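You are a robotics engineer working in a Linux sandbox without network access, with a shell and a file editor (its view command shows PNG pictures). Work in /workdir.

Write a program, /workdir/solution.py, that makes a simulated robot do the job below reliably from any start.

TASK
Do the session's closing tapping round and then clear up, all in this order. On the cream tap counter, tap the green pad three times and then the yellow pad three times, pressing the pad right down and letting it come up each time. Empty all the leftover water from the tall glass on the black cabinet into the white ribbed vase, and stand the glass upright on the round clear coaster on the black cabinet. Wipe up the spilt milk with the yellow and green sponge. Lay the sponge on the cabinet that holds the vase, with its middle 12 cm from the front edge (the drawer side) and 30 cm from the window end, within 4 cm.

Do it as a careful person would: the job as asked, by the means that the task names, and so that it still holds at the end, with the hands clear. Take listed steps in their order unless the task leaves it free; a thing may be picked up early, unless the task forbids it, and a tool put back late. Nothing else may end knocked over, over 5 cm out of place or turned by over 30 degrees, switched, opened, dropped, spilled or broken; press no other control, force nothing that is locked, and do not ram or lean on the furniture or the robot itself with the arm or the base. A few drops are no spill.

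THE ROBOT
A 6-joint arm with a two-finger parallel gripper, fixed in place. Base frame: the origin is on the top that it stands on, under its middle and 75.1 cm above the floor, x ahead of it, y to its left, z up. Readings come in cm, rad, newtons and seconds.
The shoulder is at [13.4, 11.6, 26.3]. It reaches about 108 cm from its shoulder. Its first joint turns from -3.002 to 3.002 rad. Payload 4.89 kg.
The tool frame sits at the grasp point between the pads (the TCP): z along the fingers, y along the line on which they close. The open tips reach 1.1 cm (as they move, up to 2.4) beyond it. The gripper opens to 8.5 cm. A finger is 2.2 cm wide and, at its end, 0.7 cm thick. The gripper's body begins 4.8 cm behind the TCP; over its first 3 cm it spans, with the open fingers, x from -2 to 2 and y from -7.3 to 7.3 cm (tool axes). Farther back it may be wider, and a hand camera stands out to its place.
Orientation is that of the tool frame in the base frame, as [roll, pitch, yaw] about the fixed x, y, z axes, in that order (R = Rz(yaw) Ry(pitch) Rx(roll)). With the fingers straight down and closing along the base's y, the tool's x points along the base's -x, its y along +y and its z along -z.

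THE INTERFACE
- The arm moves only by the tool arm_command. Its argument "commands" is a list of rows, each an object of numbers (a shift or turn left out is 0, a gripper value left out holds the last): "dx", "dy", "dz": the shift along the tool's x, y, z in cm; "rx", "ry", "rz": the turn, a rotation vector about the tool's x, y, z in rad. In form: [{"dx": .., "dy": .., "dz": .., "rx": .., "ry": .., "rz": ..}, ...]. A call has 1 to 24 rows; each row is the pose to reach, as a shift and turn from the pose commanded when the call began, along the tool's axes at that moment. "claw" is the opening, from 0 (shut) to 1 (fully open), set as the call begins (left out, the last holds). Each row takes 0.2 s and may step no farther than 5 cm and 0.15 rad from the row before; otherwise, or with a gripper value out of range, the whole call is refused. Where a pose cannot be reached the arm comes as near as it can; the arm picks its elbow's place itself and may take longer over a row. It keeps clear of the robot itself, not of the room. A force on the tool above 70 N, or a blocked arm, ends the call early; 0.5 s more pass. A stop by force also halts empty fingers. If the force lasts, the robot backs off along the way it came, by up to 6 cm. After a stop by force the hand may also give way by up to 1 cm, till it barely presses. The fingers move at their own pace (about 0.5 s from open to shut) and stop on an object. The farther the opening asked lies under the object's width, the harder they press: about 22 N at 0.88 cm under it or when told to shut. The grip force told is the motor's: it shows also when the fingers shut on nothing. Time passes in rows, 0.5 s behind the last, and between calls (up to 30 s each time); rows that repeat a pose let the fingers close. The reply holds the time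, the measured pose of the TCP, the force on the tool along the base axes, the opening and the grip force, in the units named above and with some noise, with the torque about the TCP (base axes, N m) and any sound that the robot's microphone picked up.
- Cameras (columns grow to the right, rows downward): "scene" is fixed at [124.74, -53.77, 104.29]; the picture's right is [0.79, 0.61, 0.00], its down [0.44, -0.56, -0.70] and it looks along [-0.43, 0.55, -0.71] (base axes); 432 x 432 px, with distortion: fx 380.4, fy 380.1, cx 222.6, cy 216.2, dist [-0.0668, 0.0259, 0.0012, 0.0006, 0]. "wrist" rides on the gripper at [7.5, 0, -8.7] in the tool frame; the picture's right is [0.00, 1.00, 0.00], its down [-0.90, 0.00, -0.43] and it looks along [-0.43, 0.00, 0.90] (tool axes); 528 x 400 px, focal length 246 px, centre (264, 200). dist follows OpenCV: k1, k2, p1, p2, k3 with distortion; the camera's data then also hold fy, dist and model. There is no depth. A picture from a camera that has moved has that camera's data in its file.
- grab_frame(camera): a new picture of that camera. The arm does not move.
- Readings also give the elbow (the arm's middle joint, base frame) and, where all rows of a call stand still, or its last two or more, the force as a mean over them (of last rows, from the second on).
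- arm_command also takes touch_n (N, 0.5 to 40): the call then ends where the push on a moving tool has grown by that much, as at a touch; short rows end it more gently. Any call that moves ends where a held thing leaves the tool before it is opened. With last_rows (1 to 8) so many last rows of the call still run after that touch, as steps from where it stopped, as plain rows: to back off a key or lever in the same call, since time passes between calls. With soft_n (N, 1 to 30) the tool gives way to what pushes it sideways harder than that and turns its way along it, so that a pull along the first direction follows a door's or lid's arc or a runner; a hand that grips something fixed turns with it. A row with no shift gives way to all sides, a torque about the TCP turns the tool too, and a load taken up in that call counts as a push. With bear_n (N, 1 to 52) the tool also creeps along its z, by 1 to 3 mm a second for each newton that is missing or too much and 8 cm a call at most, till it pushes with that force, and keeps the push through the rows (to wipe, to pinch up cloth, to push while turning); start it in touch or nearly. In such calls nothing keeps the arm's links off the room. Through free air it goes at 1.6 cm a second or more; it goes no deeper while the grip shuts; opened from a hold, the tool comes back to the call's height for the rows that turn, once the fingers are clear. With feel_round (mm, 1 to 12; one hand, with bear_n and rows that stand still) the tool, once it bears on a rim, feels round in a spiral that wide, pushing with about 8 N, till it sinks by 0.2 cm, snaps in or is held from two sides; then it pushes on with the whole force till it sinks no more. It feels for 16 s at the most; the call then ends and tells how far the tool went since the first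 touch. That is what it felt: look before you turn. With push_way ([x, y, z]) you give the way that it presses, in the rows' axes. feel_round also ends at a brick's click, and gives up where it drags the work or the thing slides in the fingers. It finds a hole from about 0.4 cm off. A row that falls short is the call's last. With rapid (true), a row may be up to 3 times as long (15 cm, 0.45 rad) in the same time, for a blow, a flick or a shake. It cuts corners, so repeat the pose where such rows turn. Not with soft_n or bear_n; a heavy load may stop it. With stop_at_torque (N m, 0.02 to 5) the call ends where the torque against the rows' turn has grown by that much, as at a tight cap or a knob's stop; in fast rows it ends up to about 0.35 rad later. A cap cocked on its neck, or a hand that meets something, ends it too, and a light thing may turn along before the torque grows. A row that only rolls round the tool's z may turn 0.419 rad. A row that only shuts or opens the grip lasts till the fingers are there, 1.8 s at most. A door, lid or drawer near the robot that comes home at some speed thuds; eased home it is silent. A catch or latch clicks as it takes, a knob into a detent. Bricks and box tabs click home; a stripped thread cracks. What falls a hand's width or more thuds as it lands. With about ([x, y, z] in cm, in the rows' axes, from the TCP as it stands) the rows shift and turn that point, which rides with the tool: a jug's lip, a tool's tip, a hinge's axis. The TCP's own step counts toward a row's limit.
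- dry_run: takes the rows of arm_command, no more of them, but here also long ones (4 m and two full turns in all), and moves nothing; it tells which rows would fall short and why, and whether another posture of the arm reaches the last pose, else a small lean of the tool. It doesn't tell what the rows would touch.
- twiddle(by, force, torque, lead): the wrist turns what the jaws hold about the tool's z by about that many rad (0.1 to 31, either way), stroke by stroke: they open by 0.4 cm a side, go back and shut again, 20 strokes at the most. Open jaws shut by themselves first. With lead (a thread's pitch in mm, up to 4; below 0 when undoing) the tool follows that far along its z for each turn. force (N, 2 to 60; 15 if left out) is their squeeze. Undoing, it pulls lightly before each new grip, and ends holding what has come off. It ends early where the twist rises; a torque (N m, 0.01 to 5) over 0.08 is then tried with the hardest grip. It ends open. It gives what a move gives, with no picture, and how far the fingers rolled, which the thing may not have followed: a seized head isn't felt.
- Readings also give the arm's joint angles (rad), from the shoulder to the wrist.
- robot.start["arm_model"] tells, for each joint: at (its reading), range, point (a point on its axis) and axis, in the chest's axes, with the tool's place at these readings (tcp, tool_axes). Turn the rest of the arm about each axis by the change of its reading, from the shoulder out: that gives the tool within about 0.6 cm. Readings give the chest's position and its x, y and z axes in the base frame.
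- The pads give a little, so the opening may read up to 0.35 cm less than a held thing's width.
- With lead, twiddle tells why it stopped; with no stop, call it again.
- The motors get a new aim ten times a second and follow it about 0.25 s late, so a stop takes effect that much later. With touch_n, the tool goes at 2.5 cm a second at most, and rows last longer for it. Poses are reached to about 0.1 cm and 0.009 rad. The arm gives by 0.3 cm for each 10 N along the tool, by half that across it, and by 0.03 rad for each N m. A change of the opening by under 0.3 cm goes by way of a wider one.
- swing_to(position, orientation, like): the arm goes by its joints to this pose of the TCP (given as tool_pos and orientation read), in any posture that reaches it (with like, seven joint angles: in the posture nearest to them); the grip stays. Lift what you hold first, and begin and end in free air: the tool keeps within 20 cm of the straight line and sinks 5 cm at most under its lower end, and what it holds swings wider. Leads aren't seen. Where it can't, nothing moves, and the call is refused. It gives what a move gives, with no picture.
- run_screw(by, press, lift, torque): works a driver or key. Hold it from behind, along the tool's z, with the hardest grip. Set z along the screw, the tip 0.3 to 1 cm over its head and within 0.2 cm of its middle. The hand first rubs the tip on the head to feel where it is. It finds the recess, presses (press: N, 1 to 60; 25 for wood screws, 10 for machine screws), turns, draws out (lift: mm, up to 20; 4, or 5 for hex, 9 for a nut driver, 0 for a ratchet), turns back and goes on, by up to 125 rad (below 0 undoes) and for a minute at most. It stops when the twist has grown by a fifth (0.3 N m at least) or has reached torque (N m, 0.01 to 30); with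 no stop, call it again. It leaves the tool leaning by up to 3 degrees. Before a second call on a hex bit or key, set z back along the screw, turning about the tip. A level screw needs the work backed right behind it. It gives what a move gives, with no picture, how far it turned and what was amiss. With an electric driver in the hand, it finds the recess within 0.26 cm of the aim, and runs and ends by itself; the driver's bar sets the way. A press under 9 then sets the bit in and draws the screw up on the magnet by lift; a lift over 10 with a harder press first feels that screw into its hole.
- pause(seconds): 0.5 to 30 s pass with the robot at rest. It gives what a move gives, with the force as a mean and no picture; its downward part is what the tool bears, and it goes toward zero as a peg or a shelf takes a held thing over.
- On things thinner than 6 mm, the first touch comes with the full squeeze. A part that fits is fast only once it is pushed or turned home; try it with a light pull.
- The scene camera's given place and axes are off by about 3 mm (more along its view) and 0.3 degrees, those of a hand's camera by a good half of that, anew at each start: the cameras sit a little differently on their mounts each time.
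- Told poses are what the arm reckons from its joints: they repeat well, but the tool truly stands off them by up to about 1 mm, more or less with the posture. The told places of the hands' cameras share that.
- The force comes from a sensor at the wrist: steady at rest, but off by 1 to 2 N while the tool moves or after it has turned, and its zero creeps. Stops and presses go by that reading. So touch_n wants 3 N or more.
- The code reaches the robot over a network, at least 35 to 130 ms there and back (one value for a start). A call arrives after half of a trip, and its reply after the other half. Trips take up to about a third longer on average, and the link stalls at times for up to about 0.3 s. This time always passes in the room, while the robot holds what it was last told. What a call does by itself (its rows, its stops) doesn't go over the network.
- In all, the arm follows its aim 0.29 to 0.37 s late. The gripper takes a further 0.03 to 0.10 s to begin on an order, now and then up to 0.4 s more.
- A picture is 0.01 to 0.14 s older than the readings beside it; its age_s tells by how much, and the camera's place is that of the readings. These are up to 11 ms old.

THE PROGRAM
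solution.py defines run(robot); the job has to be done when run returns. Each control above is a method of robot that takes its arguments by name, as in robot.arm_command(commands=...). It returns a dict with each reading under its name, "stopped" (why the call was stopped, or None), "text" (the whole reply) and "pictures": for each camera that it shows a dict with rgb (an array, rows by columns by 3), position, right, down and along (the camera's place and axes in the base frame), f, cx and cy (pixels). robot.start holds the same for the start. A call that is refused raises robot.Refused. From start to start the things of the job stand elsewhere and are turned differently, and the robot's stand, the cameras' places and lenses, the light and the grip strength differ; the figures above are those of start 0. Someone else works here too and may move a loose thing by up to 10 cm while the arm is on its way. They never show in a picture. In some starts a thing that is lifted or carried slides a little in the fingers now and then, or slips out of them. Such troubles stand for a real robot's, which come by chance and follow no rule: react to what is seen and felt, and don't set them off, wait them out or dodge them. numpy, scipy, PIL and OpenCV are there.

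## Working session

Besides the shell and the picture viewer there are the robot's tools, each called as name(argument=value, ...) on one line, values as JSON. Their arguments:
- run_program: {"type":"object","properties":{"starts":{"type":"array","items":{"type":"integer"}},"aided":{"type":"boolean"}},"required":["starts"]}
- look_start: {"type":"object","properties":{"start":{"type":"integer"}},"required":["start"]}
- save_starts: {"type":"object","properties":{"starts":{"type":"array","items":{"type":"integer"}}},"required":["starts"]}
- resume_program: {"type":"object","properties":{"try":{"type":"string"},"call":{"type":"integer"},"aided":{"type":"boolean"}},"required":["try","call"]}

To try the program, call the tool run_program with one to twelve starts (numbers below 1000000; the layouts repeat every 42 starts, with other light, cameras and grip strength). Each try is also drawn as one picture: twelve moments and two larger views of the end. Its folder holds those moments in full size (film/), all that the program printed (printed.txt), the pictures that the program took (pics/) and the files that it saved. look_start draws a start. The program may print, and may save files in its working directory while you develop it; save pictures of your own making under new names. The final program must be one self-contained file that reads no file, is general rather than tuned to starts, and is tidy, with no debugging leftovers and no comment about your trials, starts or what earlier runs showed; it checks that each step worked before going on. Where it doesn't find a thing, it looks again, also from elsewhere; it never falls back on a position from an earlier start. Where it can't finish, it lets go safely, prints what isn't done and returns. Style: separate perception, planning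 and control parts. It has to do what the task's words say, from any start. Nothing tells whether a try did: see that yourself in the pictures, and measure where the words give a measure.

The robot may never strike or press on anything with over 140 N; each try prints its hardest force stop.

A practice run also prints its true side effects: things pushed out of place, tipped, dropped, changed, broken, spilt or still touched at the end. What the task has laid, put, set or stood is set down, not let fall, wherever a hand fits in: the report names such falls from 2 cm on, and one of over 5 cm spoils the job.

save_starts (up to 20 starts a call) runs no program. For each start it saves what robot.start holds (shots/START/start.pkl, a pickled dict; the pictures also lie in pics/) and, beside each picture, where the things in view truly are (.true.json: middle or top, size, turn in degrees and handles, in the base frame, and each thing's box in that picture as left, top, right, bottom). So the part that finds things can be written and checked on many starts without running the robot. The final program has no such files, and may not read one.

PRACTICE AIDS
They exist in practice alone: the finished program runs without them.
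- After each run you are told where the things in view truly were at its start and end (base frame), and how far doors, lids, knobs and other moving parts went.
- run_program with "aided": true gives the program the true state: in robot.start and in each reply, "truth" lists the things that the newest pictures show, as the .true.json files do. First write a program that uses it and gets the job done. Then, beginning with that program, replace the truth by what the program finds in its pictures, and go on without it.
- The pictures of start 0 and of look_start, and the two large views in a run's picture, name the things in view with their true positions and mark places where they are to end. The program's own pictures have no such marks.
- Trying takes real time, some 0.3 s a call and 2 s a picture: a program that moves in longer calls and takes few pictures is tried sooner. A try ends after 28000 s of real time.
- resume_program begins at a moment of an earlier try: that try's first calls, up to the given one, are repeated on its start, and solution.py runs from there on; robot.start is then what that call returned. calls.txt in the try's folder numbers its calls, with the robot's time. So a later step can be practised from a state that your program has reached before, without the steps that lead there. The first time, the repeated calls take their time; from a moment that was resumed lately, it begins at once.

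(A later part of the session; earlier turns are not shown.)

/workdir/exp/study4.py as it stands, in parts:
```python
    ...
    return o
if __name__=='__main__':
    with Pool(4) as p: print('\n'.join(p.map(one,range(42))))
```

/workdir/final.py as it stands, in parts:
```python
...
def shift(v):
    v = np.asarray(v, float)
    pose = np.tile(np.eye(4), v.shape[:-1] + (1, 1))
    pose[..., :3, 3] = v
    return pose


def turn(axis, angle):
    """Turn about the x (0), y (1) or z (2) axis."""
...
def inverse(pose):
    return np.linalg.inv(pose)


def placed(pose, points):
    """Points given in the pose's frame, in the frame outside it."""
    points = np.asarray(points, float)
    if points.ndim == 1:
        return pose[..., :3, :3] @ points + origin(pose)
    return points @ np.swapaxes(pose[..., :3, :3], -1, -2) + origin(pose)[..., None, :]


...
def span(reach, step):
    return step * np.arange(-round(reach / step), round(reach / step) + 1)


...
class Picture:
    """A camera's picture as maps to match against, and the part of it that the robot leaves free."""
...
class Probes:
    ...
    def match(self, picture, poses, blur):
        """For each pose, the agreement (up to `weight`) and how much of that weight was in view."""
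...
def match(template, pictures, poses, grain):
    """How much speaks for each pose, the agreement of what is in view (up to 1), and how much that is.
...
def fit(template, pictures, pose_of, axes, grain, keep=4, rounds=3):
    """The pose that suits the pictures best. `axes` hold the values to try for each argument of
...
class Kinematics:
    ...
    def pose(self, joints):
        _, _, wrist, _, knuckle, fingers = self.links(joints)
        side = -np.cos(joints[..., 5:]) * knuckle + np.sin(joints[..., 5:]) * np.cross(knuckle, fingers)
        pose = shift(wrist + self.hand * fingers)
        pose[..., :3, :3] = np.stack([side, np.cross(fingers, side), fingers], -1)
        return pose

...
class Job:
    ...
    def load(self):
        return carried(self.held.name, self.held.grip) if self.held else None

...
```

run_program(starts=[57,60,61,65,82,52,17,20,37,35,29,1], aided=true)

```text
start 57: the program ran to its end; ended at 234 s after 127 calls; force stops 0; side effects: none; picture: runs/032_start57/film.png
truly, at the start (base frame, cm): green tapping pad middle [41.9, -4.0, 4.1], slid to -0.0 (shut 0.0, open 0.6); yellow tapping pad middle [48.9, -4.0, 4.2], slid to -0.0 (shut 0.0, open 0.6); tall glass middle [82.9, 27.9, 7.9], turned 33.0 degrees; ribbed vase middle [100.4, 17.9, 13.6], turned 0.0 degrees; glass coaster middle [58.6, 22.9, 0.5], turned -118.0 degrees; sponge middle [98.7, -0.8, 1.6]; right cabinet top top [82.9, 13.0, 0.0], turned 0.0 degrees
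truly, at the end (base frame, cm): tall glass middle [59.2, 22.3, 8.4], turned 114.0 degrees; ribbed vase middle [100.4, 17.9, 13.6], turned 0.0 degrees; sponge middle [97.4, -3.1, 1.6]; right cabinet top top [82.9, 13.0, 0.0], turned 0.0 degrees; red tapping pad middle [55.9, -4.0, 4.2], slid to -0.0 (shut 0.0, open 0.6)
truly, parts that move: green tapping pad slides from 0 (shut) to 6 (open) mm: -0 at the start, -0 to 6 on the way, -0 at the end; yellow tapping pad slides from 0 (shut) to 6 (open) mm: -0 at the start, -0 to 5.5 on the way, -0 at the end; zero button slides from 0 (shut) to 6 (open) mm: -0 at the start, -0 to -0 on the way, -0 at the end; red tapping pad slides from 0 (shut) to 6 (open) mm: -0 at the start, -0 to -0 on the way, -0 at the end; counter pointer turns from 0 (shut) to 243 (open) degrees: 0 at the start, 0 to 72.9 on the way, 72.9 at the end; right cabinet upper drawer slides from 0 (shut) to 400 (open) mm: 0 at the start, 0 to 0 on the way, 0 at the end
survey: cab [-0.5 -0.3] 0.1 vase 1.1 counter 0.7 sponge 0.6 glass 0.2 coaster 0.2 milk ([-46.0, 12.0], 47) pics 8
  glass grip h 9.6 pitch 25
  tare 0.4 gap 3.68 sq 8.3 firm True
  tare -9.1 gap 3.68 sq 8.5 firm True
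The job is done.
end: glass-coaster [ 0.6 -0.6] tilt 0 sponge [-31.5   9.9   1.6] cpu 19

start 60: the program ran to its end; ended at 194 s after 112 calls; force stops 0; side effects: sponge was laid on the spill, not wiped over it; picture: runs/032_start60/film.png
truly, at the start (base frame, cm): green tapping pad middle [45.5, -4.0, 4.3], slid to -0.0 (shut 0.0, open 0.6); yellow tapping pad middle [52.5, -4.0, 4.3], slid to -0.0 (shut 0.0, open 0.6); tall glass middle [69.6, 19.5, 7.9], turned -74.0 degrees; ribbed vase middle [104.0, 17.9, 13.6], turned 0.0 degrees; glass coaster middle [69.0, 33.4, 0.5], turned 172.0 degrees; sponge middle [102.5, 0.2, 1.6]; right cabinet top top [82.9, 13.0, 0.0], turned 0.0 degrees
truly, at the end (base frame, cm): green tapping pad middle [45.5, -4.0, 4.3], slid to -0.0 (shut 0.0, open 0.6); yellow tapping pad middle [52.5, -4.0, 4.3], slid to -0.0 (shut 0.0, open 0.6); tall glass middle [69.1, 33.5, 8.4], turned -86.0 degrees; ribbed vase middle [104.0, 17.9, 13.6], turned 0.0 degrees; sponge middle [102.5, 0.2, 1.6]; right cabinet top top [82.9, 13.0, 0.0], turned 0.0 degrees; right cabinet upper drawer middle [82.9, 7.0, -22.7], slid to 0.0 (shut 0.0, open 40.0); red tapping pad middle [59.5, -4.0, 4.3], slid to -0.0 (shut 0.0, open 0.6)
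truly, parts that move: green tapping pad slides from 0 (shut) to 6 (open) mm: -0 at the start, -0 to 6 on the way, -0 at the end; yellow tapping pad slides from 0 (shut) to 6 (open) mm: -0 at the start, -0 to 5.4 on the way, -0 at the end; red tapping pad slides from 0 (shut) to 6 (open) mm: -0 at the start, -0 to -0 on the way, -0 at the end; zero button slides from 0 (shut) to 6 (open) mm: -0 at the start, -0 to -0 on the way, -0 at the end; counter pointer turns from 0 (shut) to 243 (open) degrees: 0 at the start, 0 to 72.9 on the way, 72.9 at the end; right cabinet upper drawer slides from 0 (shut) to 400 (open) mm: 0 at the start, 0 to 0 on the way, 0 at the end
survey: cab [-0.5  0.9] -0.0 vase 0.4 counter 0.3 sponge 0.5 glass 0.4 coaster 0.6 milk ([-46.0, 11.0], 44) pics 8
  glass grip h 9.5 pitch 23
  SETBACK let_go 191.8 Unfinished('the sponge could not be approached') log 49
Stopped: the sponge could not be approached. Not done: wipe up the milk; lay the sponge in its place.
end: glass-coaster [0.1 0.1] tilt 0 sponge [-26.4  13.2   1.6] cpu 17

start 61: the program ran to its end; ended at 262 s after 150 calls; force stops 0; side effects: none; picture: runs/032_start61/film.png
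truly, at the start (base frame, cm): green tapping pad middle [20.5, -33.2, 4.2], slid to -0.0 (shut 0.0, open 0.6); yellow tapping pad middle [25.5, -38.2, 4.2], slid to -0.0 (shut 0.0, open 0.6); tall glass middle [54.4, -36.0, 7.9], turned -24.0 degrees; ribbed vase middle [82.0, -63.5, 13.6], turned 131.0 degrees; glass coaster middle [62.2, -27.6, 0.5], turned -30.0 degrees; sponge middle [70.1, -81.4, 1.6]; right cabinet top top [60.8, -49.4, 0.0], turned -45.0 degrees
truly, at the end (base frame, cm): tall glass middle [62.3, -27.4, 8.4], turned -25.0 degrees; ribbed vase middle [82.0, -63.5, 13.6], turned 131.0 degrees; glass coaster middle [62.2, -27.6, 0.5], turned -30.0 degrees; sponge middle [63.1, -69.9, 1.6]; right cabinet top top [60.8, -49.4, 0.0], turned -45.0 degrees
truly, parts that move: green tapping pad slides from 0 (shut) to 6 (open) mm: -0 at the start, -0 to 6 on the way, -0 at the end; yellow tapping pad slides from 0 (shut) to 6 (open) mm: -0 at the start, -0 to 5.4 on the way, -0 at the end; zero button slides from 0 (shut) to 6 (open) mm: -0 at the start, -0 to -0 on the way, -0 at the end; red tapping pad slides from 0 (shut) to 6 (open) mm: -0 at the start, -0 to -0 on the way, -0 at the end; counter pointer turns from 0 (shut) to 243 (open) degrees: 0 at the start, 0 to 72.9 on the way, 72.9 at the end; right cabinet upper drawer slides from 0 (shut) to 400 (open) mm: 0 at the start, 0 to 0 on the way, 0 at the end
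survey: cab [0.  1.2] -0.1 vase 1.5 counter 0.4 sponge 0.4 glass 0.2 coaster 0.2 milk ([-46.0, 11.0], 48) pics 8
  glass grip h 9.6 pitch 24
  TRACK vase empty_glass/approach seen True err 0.2 jump 1.7 log 32
  tare -0.4 gap 5.65 sq 2.8 firm False
  tare -0.2 gap 3.8 sq 8.7 firm True
  tare 0.3 gap 3.8 sq 8.1 firm True
The job is done.
end: glass-coaster [0.1 0.2] tilt 0 sponge [-29.9  13.1   1.6] cpu 22

start 65: the program ran to its end; ended at 228 s after 126 calls; force stops 0; side effects: none; picture: runs/032_start65/film.png
truly, at the start (base frame, cm): green tapping pad middle [43.2, -4.0, 4.2], slid to -0.0 (shut 0.0, open 0.6); yellow tapping pad middle [50.2, -4.0, 4.3], slid to -0.0 (shut 0.0, open 0.6); tall glass middle [71.7, -1.6, 7.9], turned -87.0 degrees; ribbed vase middle [100.2, 17.3, 13.6], turned -97.0 degrees; glass coaster middle [44.1, 25.6, 0.5], turned -164.0 degrees; sponge middle [104.2, -2.0, 1.6]; right cabinet top top [82.9, 13.0, 0.0], turned 0.0 degrees
truly, at the end (base frame, cm): green tapping pad middle [43.2, -4.0, 4.2], slid to -0.0 (shut 0.0, open 0.6); yellow tapping pad middle [50.2, -4.0, 4.3], slid to -0.0 (shut 0.0, open 0.6); tall glass middle [44.1, 26.0, 8.4], turned -53.0 degrees; ribbed vase middle [100.2, 17.3, 13.6], turned -97.0 degrees; glass coaster middle [44.1, 25.6, 0.5], turned -164.0 degrees; sponge middle [99.2, -0.5, 1.6]; right cabinet top top [82.9, 13.0, 0.0], turned 0.0 degrees; red tapping pad middle [57.2, -4.0, 4.3], slid to -0.0 (shut 0.0, open 0.6); zero button middle [55.5, 2.8, 4.2], slid to -0.0 (shut 0.0, open 0.6)
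truly, parts that move: green tapping pad slides from 0 (shut) to 6 (open) mm: -0 at the start, -0 to 6 on the way, -0 at the end; yellow tapping pad slides from 0 (shut) to 6 (open) mm: -0 at the start, -0 to 5.2 on the way, -0 at the end; red tapping pad slides from 0 (shut) to 6 (open) mm: -0 at the start, -0 to -0 on the way, -0 at the end; zero button slides from 0 (shut) to 6 (open) mm: -0 at the start, -0 to -0 on the way, -0 at the end; counter pointer turns from 0 (shut) to 243 (open) degrees: 0 at the start, 0 to 72.9 on the way, 72.9 at the end; right cabinet upper drawer slides from 0 (shut) to 400 (open) mm: 0 at the start, 0 to 0 on the way, 0 at the end
survey: cab [0.1 0.4] -0.3 vase 0.1 counter 0.4 sponge 0.2 glass 0.2 coaster 0.3 milk ([-46.0, 12.0], 43) pics 8
  glass grip h 9.5 pitch 24
  tare -0.6 gap 3.71 sq 8.2 firm True
  tare 2.2 gap 3.71 sq 8.3 firm True
The job is done.
end: glass-coaster [0.  0.4] tilt 0 sponge [-29.7  12.5   1.6] cpu 19

start 82: the program ran to its end; ended at 124 s after 84 calls; force stops 0; side effects: sponge was laid on the spill, not wiped over it; picture: runs/032_start82/film.png
truly, at the start (base frame, cm): green tapping pad middle [47.5, -4.0, 4.3], slid to -0.0 (shut 0.0, open 0.6); yellow tapping pad middle [54.5, -4.0, 4.3], slid to -0.0 (shut 0.0, open 0.6); tall glass middle [81.7, 13.0, 7.9], turned 36.0 degrees; ribbed vase middle [110.6, 17.9, 13.6], turned 7.0 degrees; glass coaster middle [76.3, 27.1, 0.5], turned -39.0 degrees; sponge middle [110.9, -3.9, 1.6]; right cabinet top top [82.9, 13.0, 0.0], turned 0.0 degrees
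truly, at the end (base frame, cm): green tapping pad middle [47.5, -4.0, 4.3], slid to -0.0 (shut 0.0, open 0.6); tall glass middle [81.6, 13.4, 7.9], turned 37.0 degrees; ribbed vase middle [110.6, 17.9, 13.6], turned 7.0 degrees; sponge middle [110.9, -3.9, 1.6]; zero button middle [59.8, 2.8, 4.2], slid to -0.0 (shut 0.0, open 0.6); tap counter middle [54.5, 0.0, 1.8], turned 0.0 degrees; right cabinet upper drawer middle [82.9, 7.0, -22.7], slid to 0.0 (shut 0.0, open 40.0)
truly, parts that move: green tapping pad slides from 0 (shut) to 6 (open) mm: -0 at the start, -0 to 6 on the way, -0 at the end; yellow tapping pad slides from 0 (shut) to 6 (open) mm: -0 at the start, -0 to 5.3 on the way, -0 at the end; zero button slides from 0 (shut) to 6 (open) mm: -0 at the start, -0 to -0 on the way, -0 at the end; red tapping pad slides from 0 (shut) to 6 (open) mm: -0 at the start, -0 to -0 on the way, -0 at the end; counter pointer turns from 0 (shut) to 243 (open) degrees: 0 at the start, 0 to 72.9 on the way, 72.9 at the end; right cabinet upper drawer slides from 0 (shut) to 400 (open) mm: 0 at the start, 0 to 0 on the way, 0 at the end
survey: cab [-0.9  0.3] 0.2 vase 1.1 counter 0.6 sponge 0.7 glass 0.2 coaster 0.5 milk ([-46.0, 12.0], 49) pics 8
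  glass grip h 9.4 pitch 25
  SETBACK  91.9 Setback('there is no room to pour') log 34
  SETBACK  94.0 Setback('there is no room to pour') log 35
  SETBACK  95.9 Setback('there is no room to pour') log 36
  SETBACK  97.9 Setback('there is no room to pour') log 37
  SETBACK let_go 99.8 Setback('there is no room to pour') log 38
Stopped: there is no room to pour. Not done: empty the glass into the vase; stand the glass on the coaster; wipe up the milk; lay the sponge in its place.
end: glass-coaster [  5.3 -13.7] tilt 0 sponge [-18.    9.1   1.6] cpu 15

start 52: the program ran to its end; ended at 230 s after 144 calls; force stops 0; side effects: none; picture: runs/032_start52/film.png
truly, at the start (base frame, cm): green tapping pad middle [52.6, -4.0, 4.3], slid to -0.0 (shut 0.0, open 0.6); yellow tapping pad middle [59.6, -4.0, 4.3], slid to -0.0 (shut 0.0, open 0.6); tall glass middle [71.9, 30.6, 7.9], turned 89.0 degrees; ribbed vase middle [111.1, 17.9, 13.6], turned 0.0 degrees; glass coaster middle [54.5, 19.4, 0.5], turned -14.0 degrees; sponge middle [108.8, -0.1, 1.6]; right cabinet top top [82.9, 13.0, 0.0], turned 0.0 degrees
truly, at the end (base frame, cm): green tapping pad middle [52.6, -4.0, 4.3], slid to -0.0 (shut 0.0, open 0.6); yellow tapping pad middle [59.6, -4.0, 4.3], slid to -0.0 (shut 0.0, open 0.6); tall glass middle [54.1, 19.9, 8.4], turned 119.0 degrees; ribbed vase middle [111.1, 17.9, 13.6], turned 0.0 degrees; glass coaster middle [54.5, 19.4, 0.5], turned -14.0 degrees; sponge middle [84.6, 0.9, 4.7]; right cabinet top top [82.9, 13.0, 0.0], turned 0.0 degrees; red tapping pad middle [66.6, -4.0, 4.3], slid to -0.0 (shut 0.0, open 0.6); zero button middle [64.9, 2.8, 4.2], slid to -0.0 (shut 0.0, open 0.6); tap counter middle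 [59.6, 0.0, 1.8], turned 0.0 degrees; counter pointer middle [55.0, 2.9, 3.9], turned to 72.9 degrees (shut 0.0, open 243.0)
truly, parts that move: green tapping pad slides from 0 (shut) to 6 (open) mm: -0 at the start, -0 to 6 on the way, -0 at the end; yellow tapping pad slides from 0 (shut) to 6 (open) mm: -0 at the start, -0 to 5.5 on the way, -0 at the end; red tapping pad slides from 0 (shut) to 6 (open) mm: -0 at the start, -0 to -0 on the way, -0 at the end; zero button slides from 0 (shut) to 6 (open) mm: -0 at the start, -0 to -0 on the way, -0 at the end; counter pointer turns from 0 (shut) to 243 (open) degrees: 0 at the start, 0 to 72.9 on the way, 72.9 at the end; right cabinet upper drawer slides from 0 (shut) to 400 (open) mm: 0 at the start, 0 to 0 on the way, 0 at the end
survey: cab [-0.4  0.6] -0.2 vase 1.1 counter 0.4 sponge 0.4 glass 0.3 coaster 0.8 milk ([-46.0, 12.0], 48) pics 8
  glass grip h 10.5 pitch 19
  SLID tall glass stand_glass 134.3 [-3.1 -0.   1.2] -> [-3.6 -0.   1.4] tcp [54. 20. 14.] gap 6.68 1
  TRACK sponge wipe/take_sponge/approach seen True err 1.1 jump 1.3 log 40
  tare -2.5 gap 3.64 sq 5.3 firm True
  SLID sponge wipe 178.8 [-0.5 -0.   3.5] -> [-2.9 -0.3  1.7] tcp [86. -7.  4.] gap 3.55 
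  SLID sponge wipe 182.8 [-2.9 -0.3  1.7] -> [-5.1 -1.1  2.3] tcp [83. -4.  3.] gap 3.49 
  STOP wipe 182.8 stopped in row 17: the held thing left the tool; the commanded pose is now the measured one
  SETBACK  182.8 Setback('stopped in row 17: the held thing left the tool; the commanded pose is now the measured one') log 42
  TRACK sponge recover/recover/seek seen False err 4.3 jump 0.0 log 42
  TRACK sponge recover/recover/seek seen False err 4.3 jump 0.0 log 43
  SETBACK let_go 229.6 Unfinished('the sponge was not found') log 58
Stopped: the sponge was not found. Not done: wipe up the milk; lay the sponge in its place.
end: glass-coaster [-0.4  0.5] tilt 0 sponge [-44.3  13.9   4.7] cpu 22

start 17: the program ran to its end; ended at 278 s after 165 calls; force stops 0; side effects: sponge on the floor; picture: runs/032_start17/film.png
truly, at the start (base frame, cm): green tapping pad middle [49.8, -4.0, 4.3], slid to -0.0 (shut 0.0, open 0.6); yellow tapping pad middle [56.8, -4.0, 4.3], slid to -0.0 (shut 0.0, open 0.6); tall glass middle [79.5, 10.4, 7.9], turned -47.0 degrees; ribbed vase middle [108.3, 17.9, 13.6], turned 0.0 degrees; glass coaster middle [74.1, 26.6, 0.5], turned 62.0 degrees; sponge middle [104.3, -1.1, 1.6]; right cabinet top top [87.9, 13.0, 0.0], turned 0.0 degrees
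truly, at the end (base frame, cm): green tapping pad middle [49.8, -4.0, 4.3], slid to -0.0 (shut 0.0, open 0.6); yellow tapping pad middle [56.8, -4.0, 4.3], slid to -0.0 (shut 0.0, open 0.6); tall glass middle [74.1, 27.0, 8.4], turned -33.0 degrees; ribbed vase middle [108.3, 17.9, 13.6], turned 0.0 degrees; glass coaster middle [74.1, 26.6, 0.5], turned 62.0 degrees; sponge middle [101.0, -32.5, -73.5]; right cabinet top top [87.9, 13.0, 0.0], turned 0.0 degrees; red tapping pad middle [63.8, -4.0, 4.3], slid to -0.0 (shut 0.0, open 0.6); zero button middle [62.1, 2.8, 4.2], slid to -0.0 (shut 0.0, open 0.6); tap counter middle [56.8, 0.0, 1.8], turned 0.0 degrees
truly, parts that move: green tapping pad slides from 0 (shut) to 6 (open) mm: -0 at the start, -0 to 6 on the way, -0 at the end; yellow tapping pad slides from 0 (shut) to 6 (open) mm: -0 at the start, -0 to 5.3 on the way, -0 at the end; zero button slides from 0 (shut) to 6 (open) mm: -0 at the start, -0 to -0 on the way, -0 at the end; red tapping pad slides from 0 (shut) to 6 (open) mm: -0 at the start, -0 to -0 on the way, -0 at the end; counter pointer turns from 0 (shut) to 243 (open) degrees: 0 at the start, 0 to 72.9 on the way, 72.9 at the end; right cabinet upper drawer slides from 0 (shut) to 400 (open) mm: 0 at the start, 0 to 0 on the way, 0 at the end
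survey: cab [-0.1  0.4] 0.2 vase 1.3 counter 0.8 sponge 0.7 glass 0.3 coaster 0.3 milk ([-46.0, 12.0], 48) pics 8
  glass grip h 9.4 pitch 19
  tare -0.7 gap 3.81 sq 6.7 firm True
  milk left 2.24 log 42
  SETBACK  194.4 Setback('some milk is left') log 43
  tare 0.2 gap 3.81 sq 7.4 firm True
  tare -0.1 gap 3.76 sq 6.3 firm True
  MOVED sponge lay_sponge 242.9 [104.4, -0.7, 2.1] -> [103.9, 0.4, 1.8] tcp [104.  -1.   4.]
  MOVED sponge lay_sponge 244.6 [103.9, 0.4, 1.8] -> [103.8, 0.8, 8.0] tcp [104.  -1.  11.]
  MOVED sponge lay_sponge/seek 247.5 [103.8, 0.8, 8.0] -> [91.5, -18.8, -8.1] tcp [ 94. -17.  19.]
  MOVED sponge lay_sponge/seek 247.5 [91.5, -18.8, -8.1] -> [90.0, -23.2, -17.7] tcp [ 94. -17.  19.]
  TRACK sponge lay_sponge/seek seen False err 26.4 jump 0.0 log 46
  MOVED sponge lay_sponge/seek 249.3 [90.0, -23.2, -17.7] -> [101.0, -32.5, -73.5] tcp [ 90. -15.  15.]
  HEARD thud lay_sponge/seek 249.3
  TRACK sponge lay_sponge/seek seen False err 31.9 jump 0.0 log 47
  SETBACK let_go 278.0 Unfinished('the sponge was not found') log 62
Stopped: the sponge was not found. Not done: lay the sponge in its place.
end: glass-coaster [0.  0.4] tilt 0 sponge [-32.9 -19.5 -73.5] cpu 21

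start 20: the program ran to its end; ended at 235 s after 128 calls; force stops 0; side effects: none; picture: runs/032_start20/film.png
truly, at the start (base frame, cm): green tapping pad middle [43.1, -4.0, 4.2], slid to -0.0 (shut 0.0, open 0.6); yellow tapping pad middle [50.1, -4.0, 4.2], slid to -0.0 (shut 0.0, open 0.6); tall glass middle [55.7, 31.8, 7.9], turned 129.0 degrees; ribbed vase middle [104.0, 17.2, 13.6], turned -3.0 degrees; glass coaster middle [71.2, 16.3, 0.5], turned -177.0 degrees; sponge middle [105.2, -4.0, 1.6]; right cabinet top top [82.9, 13.0, 0.0], turned 0.0 degrees
truly, at the end (base frame, cm): green tapping pad middle [43.1, -4.0, 4.2], slid to -0.0 (shut 0.0, open 0.6); tall glass middle [70.9, 16.4, 8.4], turned 112.0 degrees; ribbed vase middle [104.0, 17.2, 13.6], turned -3.0 degrees; glass coaster middle [71.2, 16.3, 0.5], turned -177.0 degrees; sponge middle [98.8, -0.1, 1.6]; right cabinet top top [82.9, 13.0, 0.0], turned 0.0 degrees
truly, parts that move: green tapping pad slides from 0 (shut) to 6 (open) mm: -0 at the start, -0 to 6 on the way, -0 at the end; yellow tapping pad slides from 0 (shut) to 6 (open) mm: -0 at the start, -0 to 5.3 on the way, -0 at the end; red tapping pad slides from 0 (shut) to 6 (open) mm: -0 at the start, -0 to -0 on the way, -0 at the end; zero button slides from 0 (shut) to 6 (open) mm: -0 at the start, -0 to -0 on the way, -0 at the end; counter pointer turns from 0 (shut) to 243 (open) degrees: 0 at the start, 0 to 72.9 on the way, 72.9 at the end; right cabinet upper drawer slides from 0 (shut) to 400 (open) mm: 0 at the start, 0 to 0 on the way, 0 at the end
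survey: cab [-0.3  0.5] 0.1 vase 0.7 counter 0.6 sponge 0.3 glass 0.7 coaster 0.2 milk ([-46.0, 12.0], 48) pics 8
  glass grip h 9.5 pitch 24
  tare -2.0 gap 3.71 sq 6.9 firm True
  milk left None log 42
  milk left None log 43
  tare 0.5 gap 3.71 sq 7.0 firm True
The job is done.
end: glass-coaster [-0.3  0.1] tilt 0 sponge [-30.1  12.9   1.6] cpu 19

start 37: the program ran to its end; ended at 111 s after 74 calls; force stops 0; side effects: sponge was laid on the spill, not wiped over it; picture: runs/032_start37/film.png
truly, at the start (base frame, cm): green tapping pad middle [35.1, -14.0, 4.3], slid to -0.0 (shut 0.0, open 0.6); yellow tapping pad middle [42.1, -14.0, 4.3], slid to -0.0 (shut 0.0, open 0.6); tall glass middle [75.5, 19.5, 7.9], turned 56.0 degrees; ribbed vase middle [94.9, 8.8, 13.6], turned -88.0 degrees; glass coaster middle [69.9, 4.2, 0.5], turned 94.0 degrees; sponge middle [94.7, -12.5, 1.6]; right cabinet top top [72.9, 3.0, 0.0], turned 0.0 degrees
truly, at the end (base frame, cm): green tapping pad middle [35.1, -14.0, 4.3], slid to -0.0 (shut 0.0, open 0.6); tall glass middle [75.4, 20.4, 7.9], turned 61.0 degrees; ribbed vase middle [94.9, 8.8, 13.6], turned -88.0 degrees; sponge middle [94.7, -12.5, 1.6]; right cabinet top top [72.9, 3.0, 0.0], turned 0.0 degrees; zero button middle [47.4, -7.2, 4.2], slid to -0.0 (shut 0.0, open 0.6); tap counter middle [42.1, -10.0, 1.8], turned 0.0 degrees; right cabinet upper drawer middle [72.9, -3.0, -22.7], slid to 0.0 (shut 0.0, open 40.0)
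truly, parts that move: green tapping pad slides from 0 (shut) to 6 (open) mm: -0 at the start, -0 to 6 on the way, -0 at the end; yellow tapping pad slides from 0 (shut) to 6 (open) mm: -0 at the start, -0 to 5.4 on the way, -0 at the end; zero button slides from 0 (shut) to 6 (open) mm: -0 at the start, -0 to -0 on the way, -0 at the end; red tapping pad slides from 0 (shut) to 6 (open) mm: -0 at the start, -0 to -0 on the way, -0 at the end; counter pointer turns from 0 (shut) to 243 (open) degrees: 0 at the start, 0 to 72.9 on the way, 72.9 at the end; right cabinet upper drawer slides from 0 (shut) to 400 (open) mm: 0 at the start, 0 to 0 on the way, 0 at the end
survey: cab [0.3 1.1] 0.4 vase 0.7 counter 0.3 sponge 0.5 glass 0.3 coaster 0.0 milk ([-47.0, 11.0], 47) pics 8
  glass grip h 6.9 pitch 8
  SETBACK  85.9 Setback('there is no clear way for the arm') log 32
  SETBACK  85.9 Setback('there is no clear way for the arm') log 33
  SETBACK  85.9 Setback('there is no clear way for the arm') log 34
  SETBACK  85.9 Setback('there is no clear way for the arm') log 35
  SETBACK let_go 85.9 Setback('there is no clear way for the arm') log 36
  MOVED tall glass let_go 107.3 [75.4, 19.0, 8.3] -> [75.4, 20.4, 7.9] tcp [75. 19. 10.]
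Stopped: there is no clear way for the arm. Not done: empty the glass into the vase; stand the glass on the coaster; wipe up the milk; lay the sponge in its place.
end: glass-coaster [ 5.5 16.2] tilt 0 sponge [-24.2  10.5   1.6] cpu 26

start 35: the program ran to its end; ended at 217 s after 123 calls; force stops 0; side effects: none; picture: runs/032_start35/film.png
truly, at the start (base frame, cm): green tapping pad middle [39.7, -9.0, 4.3], slid to -0.0 (shut 0.0, open 0.6); yellow tapping pad middle [46.7, -9.0, 4.3], slid to -0.0 (shut 0.0, open 0.6); tall glass middle [48.2, 11.8, 7.9], turned -16.0 degrees; ribbed vase middle [98.2, 12.9, 13.6], turned 0.0 degrees; glass coaster middle [38.4, 25.5, 0.5], turned -83.0 degrees; sponge middle [102.8, -7.9, 1.6]; right cabinet top top [77.9, 8.0, 0.0], turned 0.0 degrees
truly, at the end (base frame, cm): green tapping pad middle [39.7, -9.0, 4.3], slid to -0.0 (shut 0.0, open 0.6); yellow tapping pad middle [46.7, -9.0, 4.3], slid to -0.0 (shut 0.0, open 0.6); tall glass middle [38.5, 25.5, 8.4], turned 29.0 degrees; ribbed vase middle [98.2, 12.9, 13.6], turned 0.0 degrees; sponge middle [93.3, -4.6, 1.6]; right cabinet top top [77.9, 8.0, 0.0], turned 0.0 degrees; red tapping pad middle [53.7, -9.0, 4.3], slid to -0.0 (shut 0.0, open 0.6)
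truly, parts that move: green tapping pad slides from 0 (shut) to 6 (open) mm: -0 at the start, -0 to 6 on the way, -0 at the end; yellow tapping pad slides from 0 (shut) to 6 (open) mm: -0 at the start, -0 to 5.3 on the way, -0 at the end; red tapping pad slides from 0 (shut) to 6 (open) mm: -0 at the start, -0 to -0 on the way, -0 at the end; zero button slides from 0 (shut) to 6 (open) mm: -0 at the start, -0 to -0 on the way, -0 at the end; counter pointer turns from 0 (shut) to 243 (open) degrees: 0 at the start, 0 to 72.9 on the way, 72.9 at the end; right cabinet upper drawer slides from 0 (shut) to 400 (open) mm: 0 at the start, 0 to 0 on the way, 0 at the end
survey: cab [-0.8  0.5] -0.8 vase 0.5 counter 0.5 sponge 0.6 glass 0.3 coaster 1.5 milk ([-46.0, 11.0], 44) pics 8
  glass grip h 9.4 pitch 24
  tare -1.5 gap 3.51 sq 7.8 firm True
  SLID sponge wipe 190.3 [-0.6 -0.1  1.7] -> [-0.2 -0.2  2.8] tcp [72. -3.  8.] gap 3.48 
  milk left 1.2800000000000002 log 42
  tare -0.7 gap 3.51 sq 7.5 firm True
The job is done.
end: glass-coaster [0.1 0. ] tilt 0 sponge [-30.6  13.4   1.6] cpu 20

start 29: the program ran to its end; ended at 239 s after 130 calls; force stops 0; side effects: none; picture: runs/032_start29/film.png
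truly, at the start (base frame, cm): green tapping pad middle [48.2, -4.0, 4.3], slid to -0.0 (shut 0.0, open 0.6); yellow tapping pad middle [55.2, -4.0, 4.3], slid to -0.0 (shut 0.0, open 0.6); tall glass middle [68.8, 31.4, 7.9], turned -166.0 degrees; ribbed vase middle [108.3, 16.6, 13.6], turned -90.0 degrees; glass coaster middle [52.2, 28.5, 0.5], turned 92.0 degrees; sponge middle [106.5, 0.0, 1.6]; right cabinet top top [77.9, 13.0, 0.0], turned 0.0 degrees
truly, at the end (base frame, cm): green tapping pad middle [48.2, -4.0, 4.3], slid to -0.0 (shut 0.0, open 0.6); yellow tapping pad middle [55.2, -4.0, 4.3], slid to -0.0 (shut 0.0, open 0.6); tall glass middle [52.1, 28.5, 8.4], turned -147.0 degrees; ribbed vase middle [108.3, 16.6, 13.6], turned -90.0 degrees; glass coaster middle [52.2, 28.5, 0.5], turned 92.0 degrees; sponge middle [94.2, -0.5, 1.6]; right cabinet top top [77.9, 13.0, 0.0], turned 0.0 degrees; red tapping pad middle [62.2, -4.0, 4.3], slid to -0.0 (shut 0.0, open 0.6); zero button middle [60.5, 2.8, 4.2], slid to -0.0 (shut 0.0, open 0.6); tap counter middle [55.2, 0.0, 1.8], turned 0.0 degrees
truly, parts that move: green tapping pad slides from 0 (shut) to 6 (open) mm: -0 at the start, -0 to 6 on the way, -0 at the end; yellow tapping pad slides from 0 (shut) to 6 (open) mm: -0 at the start, -0 to 5.6 on the way, -0 at the end; zero button slides from 0 (shut) to 6 (open) mm: -0 at the start, -0 to -0 on the way, -0 at the end; red tapping pad slides from 0 (shut) to 6 (open) mm: -0 at the start, -0 to -0 on the way, -0 at the end; counter pointer turns from 0 (shut) to 243 (open) degrees: 0 at the start, 0 to 72.9 on the way, 72.9 at the end; right cabinet upper drawer slides from 0 (shut) to 400 (open) mm: 0 at the start, 0 to 0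 on the way, 0 at the end
survey: cab [0.3 0.7] 0.2 vase 0.5 counter 0.4 sponge 0.3 glass 0.1 coaster 0.2 milk ([-46.0, 11.0], 45) pics 8
  glass grip h 9.5 pitch 19
  tare -8.6 gap 3.68 sq 8.2 firm True
  tare 8.2 gap 3.73 sq 8.3 firm True
The job is done.
end: glass-coaster [-0.1  0. ] tilt 0 sponge [-29.7  12.5   1.6] cpu 16

start 1: the program ran to its end; ended at 232 s after 129 calls; force stops 0; side effects: none; picture: runs/032_start1/film.png
truly, at the start (base frame, cm): green tapping pad middle [47.5, -9.0, 4.3], slid to -0.0 (shut 0.0, open 0.6); yellow tapping pad middle [54.5, -9.0, 4.3], slid to -0.0 (shut 0.0, open 0.6); tall glass middle [82.6, 4.9, 7.9], turned -176.0 degrees; ribbed vase middle [106.0, 12.9, 13.6], turned 0.0 degrees; glass coaster middle [70.5, 29.5, 0.5], turned -100.0 degrees; sponge middle [109.4, -8.5, 1.6]; right cabinet top top [77.9, 8.0, 0.0], turned 0.0 degrees
truly, at the end (base frame, cm): green tapping pad middle [47.5, -9.0, 4.3], slid to -0.0 (shut 0.0, open 0.6); yellow tapping pad middle [54.5, -9.0, 4.3], slid to -0.0 (shut 0.0, open 0.6); tall glass middle [70.7, 29.5, 8.4], turned -172.0 degrees; ribbed vase middle [106.0, 12.9, 13.6], turned 0.0 degrees; glass coaster middle [70.5, 29.5, 0.5], turned -100.0 degrees; sponge middle [94.5, -5.7, 1.6]; right cabinet top top [77.9, 8.0, 0.0], turned 0.0 degrees; red tapping pad middle [61.5, -9.0, 4.3], slid to -0.0 (shut 0.0, open 0.6); zero button middle [59.8, -2.2, 4.2], slid to -0.0 (shut 0.0, open 0.6); tap counter middle [54.5, -5.0, 1.8], turned 0.0 degrees
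truly, parts that move: green tapping pad slides from 0 (shut) to 6 (open) mm: -0 at the start, -0 to 6 on the way, -0 at the end; yellow tapping pad slides from 0 (shut) to 6 (open) mm: -0 at the start, -0 to 5.6 on the way, -0 at the end; zero button slides from 0 (shut) to 6 (open) mm: -0 at the start, -0 to -0 on the way, -0 at the end; red tapping pad slides from 0 (shut) to 6 (open) mm: -0 at the start, -0 to -0 on the way, -0 at the end; counter pointer turns from 0 (shut) to 243 (open) degrees: 0 at the start, 0 to 72.9 on the way, 72.9 at the end; right cabinet upper drawer slides from 0 (shut) to 400 (open) mm: 0 at the start, 0 to 0 on the way, 0 at the end
survey: cab [1.  0.7] 0.4 vase 1.3 counter 1.0 sponge 0.6 glass 0.3 coaster 0.2 milk ([-47.0, 11.0], 51) pics 8
  glass grip h 9.6 pitch 19
  tare 5.5 gap 3.81 sq 6.8 firm True
  tare 2.3 gap 3.78 sq 5.9 firm True
The job is done.
end: glass-coaster [0.2 0. ] tilt 0 sponge [-29.4  12.3   1.6] cpu 17
```

```bash
cd /workdir; cat showlog.py; ./py showlog.py 032_start37 3 28 29 30 31 32 33
```

```text
import pickle,sys,cv2,mont
LOG=pickle.load(open(f'runs/{sys.argv[1]}/log.pkl','rb'))
if len(sys.argv)==2: print([(i,l['tag']) for i,l in enumerate(LOG)])
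else:
    ims=[]
    for i in map(int,sys.argv[3:]):
        im=LOG[i]['cam']['rgb'][...,::-1].copy();cv2.putText(im,f"{i} {LOG[i]['tag']}",(5,15),0,0.5,(0,255,255),1);ims.append(im)
    cv2.imwrite('tmp/a.png',mont.mont(ims,int(sys.argv[2])))
```

View /workdir/tmp/a.png

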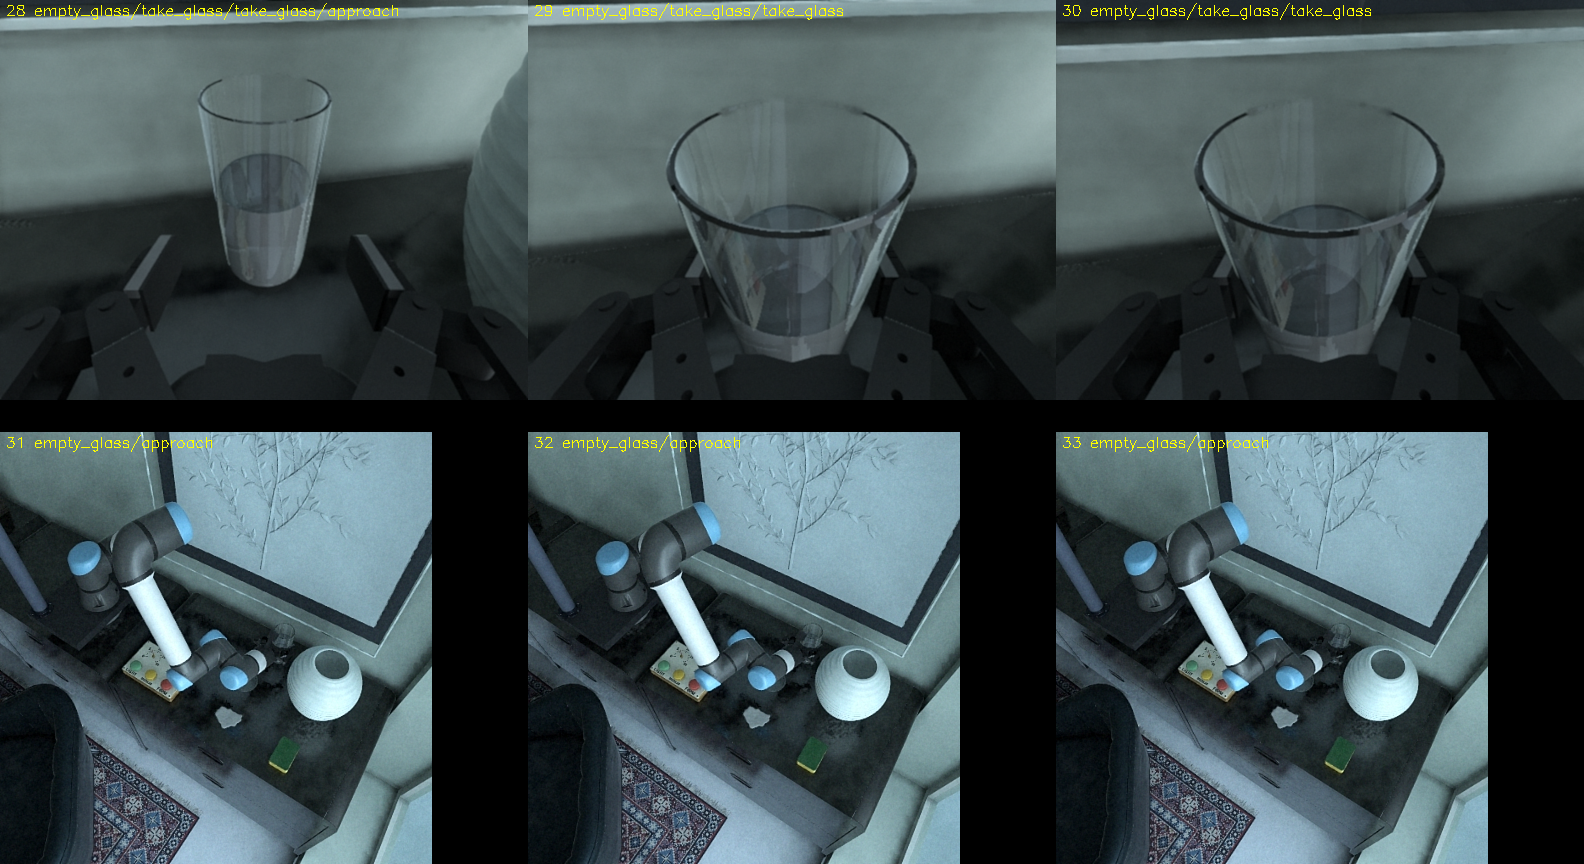

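```bash
cd /workdir && cat > exp/t_held.py <<'EOF'
from dev import *
import glob,pickle,sys
from multiprocessing import Pool
def one(f):
    LOG=pickle.load(open(f,'rb'));o=[];rel0=None
    for i,l in enumerate(LOG):
        h=l.get('held')
        if l['name']!='wrist' or not h or h['name']!='glass': rel0=rel0 if h else None;continue
        if rel0 is None: g0=h['grip'];rel0=1
        exp=l['pose']@inverse(g0)@inverse(h['bias']);height=g0[2,3]
        def pose_of(x,z,tip): return exp@shift(height*Z)@turn(1,tip)@shift(x[...,None]*X+(z-height)[...,None]*Z)
        p=Picture(l['cam'])
        wide=fit(held_glass_template,[p],pose_of,[span(0.75,0.25),span(3.5,0.25),span(0.3,0.04)],0.25,4,4)
        zero=match(held_glass_template,[p],exp[None],0.02)[0][0]
        d=inverse(exp@shift(height*Z))@wide.pose@shift(height*Z)
        t=placed(inverse(exp@h['bias']),l['truth']['tall glass']['centre'])-[0,0,7.9]
        c=placed(inverse(exp),placed(wide.pose,[0,0,7.9]))-[0,0,7.9]
        o.append('%s %d %-22s p%.0f zero %.2f wide %.2f tip %5.1f centre %s true %s tilt %s'%(f[5:16],i,l['tag'][-22:],np.degrees(np.arcsin(-g0[2,2])),zero,wide.support,np.degrees(np.arctan2(d[0,2],d[2,2])),c[[0,2]].round(1),t[[0,2]].round(1),l['truth']['tall glass'].get('tilt')))
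    return o
if __name__=='__main__':
    fs=sum([sorted(glob.glob(p+'/log.pkl')) for p in sys.argv[1:]],[])
    with Pool(4) as P:
        for o in P.map(one,fs): print('\n'.join(o))
EOF
./py exp/t_held.py 'runs/032*' 'runs/014*' 'runs/019*' > tmp/held.txt; wc -l tmp/held.txt; grep 032_ tmp/held.txt
```

```text
188 tmp/held.txt
032_start1/ 30 /take_glass/take_glass p18 zero 0.60 wide 0.65 tip  -0.7 centre [ 0.1 -0.1] true [ 0. -0.] tilt 0
032_start1/ 32 empty_glass/approach   p18 zero 0.17 wide 0.63 tip  -2.3 centre [ 0.5 -0.6] true [ 0.  -0.5] tilt 1
032_start1/ 33 empty_glass/approach   p18 zero 0.16 wide 0.52 tip  -2.1 centre [ 0.2 -0.4] true [-0.1 -0.4] tilt 51
032_start1/ 34 empty_glass            p18 zero 0.20 wide 0.70 tip  -0.4 centre [-0.  -0.4] true [-0.1 -0.3] tilt 115
032_start1/ 36 stand_glass/approach   p18 zero 0.29 wide 0.69 tip  -1.3 centre [ 0.2 -0.5] true [-0.  -0.5] tilt 0
032_start1/ 37 stand_glass/approach   p18 zero 0.19 wide 0.70 tip  -1.0 centre [ 0.1 -0.5] true [ 0.  -0.4] tilt 1
032_start17 30 /take_glass/take_glass p18 zero 0.61 wide 0.73 tip  -0.4 centre [-0.1  0. ] true [0.1 0. ] tilt 0
032_start17 32 empty_glass/approach   p18 zero 0.47 wide 0.55 tip  -1.7 centre [0.2 0. ] true [-0.  0.] tilt 1
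032_start17 33 empty_glass/approach   p18 zero 0.48 wide 0.50 tip  -0.6 centre [0. 0.] true [ 0.1 -0. ] tilt 51
032_start17 34 empty_glass            p18 zero 0.45 wide 0.55 tip  -0.6 centre [-0.1  0. ] true [0.1 0. ] tilt 115
032_start17 36 stand_glass/approach   p18 zero 0.46 wide 0.69 tip  -0.4 centre [-0.1 -0. ] true [-0. -0.] tilt 1
032_start17 37 stand_glass/approach   p18 zero 0.51 wide 0.73 tip  -0.3 centre [-0.1 -0. ] true [ 0. -0.] tilt 1
032_start20 30 /take_glass/take_glass p24 zero 0.62 wide 0.63 tip   0.0 centre [ 0. -0.] true [0. 0.] tilt 0
032_start20 32 empty_glass/approach   p24 zero 0.30 wide 0.61 tip  -1.0 centre [ 0.2 -0.3] true [ 0.1 -0.2] tilt 0
032_start20 33 empty_glass/approach   p24 zero 0.16 wide 0.54 tip  -1.9 centre [ 0.4 -0.5] true [ 0.  -0.2] tilt 50
032_start20 34 empty_glass            p24 zero 0.16 wide 0.63 tip  -0.9 centre [ 0.2 -0.4] true [ 0.1 -0.2] tilt 115
032_start20 36 stand_glass/approach   p24 zero 0.33 wide 0.57 tip  -0.6 centre [ 0.  -0.3] true [ 0.  -0.3] tilt 1
032_start20 37 stand_glass/approach   p24 zero 0.34 wide 0.61 tip  -0.4 centre [-0.  -0.3] true [-0.  -0.3] tilt 3
032_start29 30 /take_glass/take_glass p18 zero 0.54 wide 0.56 tip  -1.0 centre [0.1 0. ] true [-0.  0.] tilt 0
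032_start29 32 empty_glass/approach   p18 zero 0.41 wide 0.51 tip  -0.4 centre [ 0.2 -0.1] true [-0.1 -0. ] tilt 1
032_start29 33 empty_glass/approach   p18 zero 0.46 wide 0.60 tip  -0.0 centre [0.1 0. ] true [-0.   0.1] tilt 50
032_start29 34 empty_glass            p18 zero 0.46 wide 0.56 tip  -0.1 centre [0.1 0. ] true [ 0. -0.] tilt 115
032_start29 36 stand_glass/approach   p18 zero 0.50 wide 0.62 tip  -0.4 centre [ 0. -0.] true [ 0. -0.] tilt 0
032_start29 37 stand_glass/approach   p18 zero 0.50 wide 0.59 tip  -0.4 centre [ 0. -0.] true [-0.   0.1] tilt 1
032_start35 30 /take_glass/take_glass p24 zero 0.59 wide 0.69 tip  -0.3 centre [-0.1  0.1] true [-0.1  0. ] tilt 1
032_start35 32 empty_glass/approach   p24 zero 0.52 wide 0.60 tip   0.3 centre [-0.1  0. ] true [-0.2 -0.1] tilt 1
032_start35 33 empty_glass/approach   p24 zero 0.41 wide 0.64 tip   0.1 centre [-0.1 -0. ] true [-0.1 -0. ] tilt 50
032_start35 34 empty_glass            p24 zero 0.42 wide 0.55 tip  -2.1 centre [ 0.4 -0.2] true [-0.2  0.1] tilt 115
032_start35 36 stand_glass/approach   p24 zero 0.42 wide 0.55 tip  -0.6 centre [-0. -0.] true [-0.1 -0. ] tilt 3
032_start35 37 stand_glass/approach   p24 zero 0.42 wide 0.56 tip  -0.6 centre [ 0.  -0.1] true [-0.1 -0.1] tilt 1
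032_start37 30 /take_glass/take_glass p18 zero 0.49 wide 0.58 tip   9.3 centre [0.8 2.4] true [-0.1  0. ] tilt 0
032_start52 30 /take_glass/take_glass p18 zero 0.59 wide 0.61 tip  -0.4 centre [ 0.1 -0. ] true [0.4 0. ] tilt 0
032_start52 32 empty_glass/approach   p18 zero 0.51 wide 0.58 tip  -0.6 centre [ 0. -0.] true [0.4 0. ] tilt 0
032_start52 33 empty_glass/approach   p18 zero 0.42 wide 0.51 tip  -0.7 centre [ 0.1 -0.1] true [0.4 0. ] tilt 50
032_start52 34 empty_glass            p18 zero 0.44 wide 0.55 tip  -0.4 centre [-0.1 -0. ] true [ 0.3 -0.1] tilt 115
032_start52 36 stand_glass/approach   p18 zero 0.06 wide 0.50 tip  -3.3 centre [ 0.1 -0.7] true [ 0.3 -0.7] tilt 2
032_start52 37 stand_glass/approach   p18 zero 0.13 wide 0.49 tip  -3.2 centre [ 0.1 -0.7] true [ 0.3 -0.7] tilt 1
032_start57 30 /take_glass/take_glass p24 zero 0.66 wide 0.70 tip  -0.7 centre [ 0.1 -0. ] true [-0. -0.] tilt 0
032_start57 32 empty_glass/approach   p24 zero 0.58 wide 0.70 tip  -0.1 centre [-0.  0.] true [0.  0.1] tilt 1
032_start57 34 empty_glass/approach   p24 zero 0.64 wide 0.73 tip  -0.3 centre [ 0. -0.] true [-0. -0.] tilt 0
032_start57 35 empty_glass/approach   p24 zero 0.46 wide 0.68 tip  -0.0 centre [-0.1  0.1] true [-0.  0.] tilt 50
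032_start57 36 empty_glass            p24 zero 0.40 wide 0.53 tip  -1.7 centre [ 0.2 -0.1] true [0.1 0.1] tilt 115
032_start57 38 stand_glass/approach   p24 zero 0.44 wide 0.52 tip  -3.0 centre [ 0.5 -0.1] true [0. 0.] tilt 1
032_start57 39 stand_glass/approach   p24 zero 0.43 wide 0.50 tip   0.3 centre [-0.1  0.1] true [ 0. -0.] tilt 3
032_start60 30 /take_glass/take_glass p24 zero 0.57 wide 0.60 tip   0.9 centre [-0.  0.] true [-0.2  0. ] tilt 0
032_start60 32 empty_glass/approach   p24 zero 0.43 wide 0.66 tip  -0.6 centre [ 0.2 -0. ] true [-0.3  0. ] tilt 1
032_start60 33 empty_glass/approach   p24 zero 0.42 wide 0.61 tip  -0.6 centre [ 0.2 -0. ] true [-0.2  0. ] tilt 50
032_start60 34 empty_glass            p24 zero 0.38 wide 0.52 tip  -2.7 centre [ 0.8 -0.3] true [-0.3 -0.1] tilt 115
032_start60 36 stand_glass/approach   p24 zero 0.50 wide 0.59 tip  -0.6 centre [0.1 0. ] true [-0.2  0.1] tilt 1
032_start60 37 stand_glass/approach   p24 zero 0.55 wide 0.61 tip  -0.6 centre [ 0.1 -0. ] true [-0.2 -0. ] tilt 0
032_start61 30 /take_glass/take_glass p24 zero 0.64 wide 0.69 tip   0.0 centre [ 0. -0.] true [ 0.2 -0.1] tilt 0
032_start61 32 empty_glass/approach   p24 zero 0.29 wide 0.57 tip  -2.1 centre [ 0.2 -0.4] true [ 0.  -0.2] tilt 0
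032_start61 34 empty_glass/approach   p24 zero 0.23 wide 0.56 tip  -1.9 centre [ 0.2 -0.3] true [ 0.  -0.3] tilt 2
032_start61 35 empty_glass/approach   p24 zero 0.20 wide 0.55 tip  -1.3 centre [ 0.  -0.3] true [ 0.  -0.3] tilt 51
032_start61 36 empty_glass            p24 zero 0.17 wide 0.64 tip   0.1 centre [-0.2 -0.2] true [ 0.1 -0.1] tilt 117
032_start61 38 stand_glass/approach   p24 zero 0.34 wide 0.71 tip  -0.3 centre [-0.1 -0.2] true [ 0.1 -0.2] tilt 1
032_start61 39 stand_glass/approach   p24 zero 0.23 wide 0.73 tip  -0.3 centre [-0.1 -0.2] true [ 0.  -0.2] tilt 0
032_start65 30 /take_glass/take_glass p24 zero 0.46 wide 0.51 tip   0.0 centre [0. 0.] true [0.1 0. ] tilt 0
032_start65 32 empty_glass/approach   p24 zero 0.43 wide 0.56 tip  -1.3 centre [ 0.3 -0.1] true [ 0. -0.] tilt 0
032_start65 33 empty_glass/approach   p24 zero 0.43 wide 0.49 tip  -1.0 centre [ 0.2 -0. ] true [-0.  0.] tilt 51
032_start65 34 empty_glass            p24 zero 0.61 wide 0.65 tip  -0.3 centre [0. 0.] true [0.1 0.1] tilt 115
032_start65 36 stand_glass/approach   p24 zero 0.43 wide 0.49 tip  -2.1 centre [ 0.3 -0.2] true [ 0.1 -0. ] tilt 1
032_start65 37 stand_glass/approach   p24 zero 0.47 wide 0.51 tip   0.1 centre [-0.1  0. ] true [0. 0.] tilt 1
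032_start82 30 /take_glass/take_glass p24 zero 0.47 wide 0.65 tip  -0.4 centre [-0.1  0. ] true [ 0.2 -0. ] tilt 0
032_start82 32 empty_glass/approach   p24 zero 0.49 wide 0.61 tip  -0.4 centre [-0. -0.] true [ 0.2 -0. ] tilt 1
```

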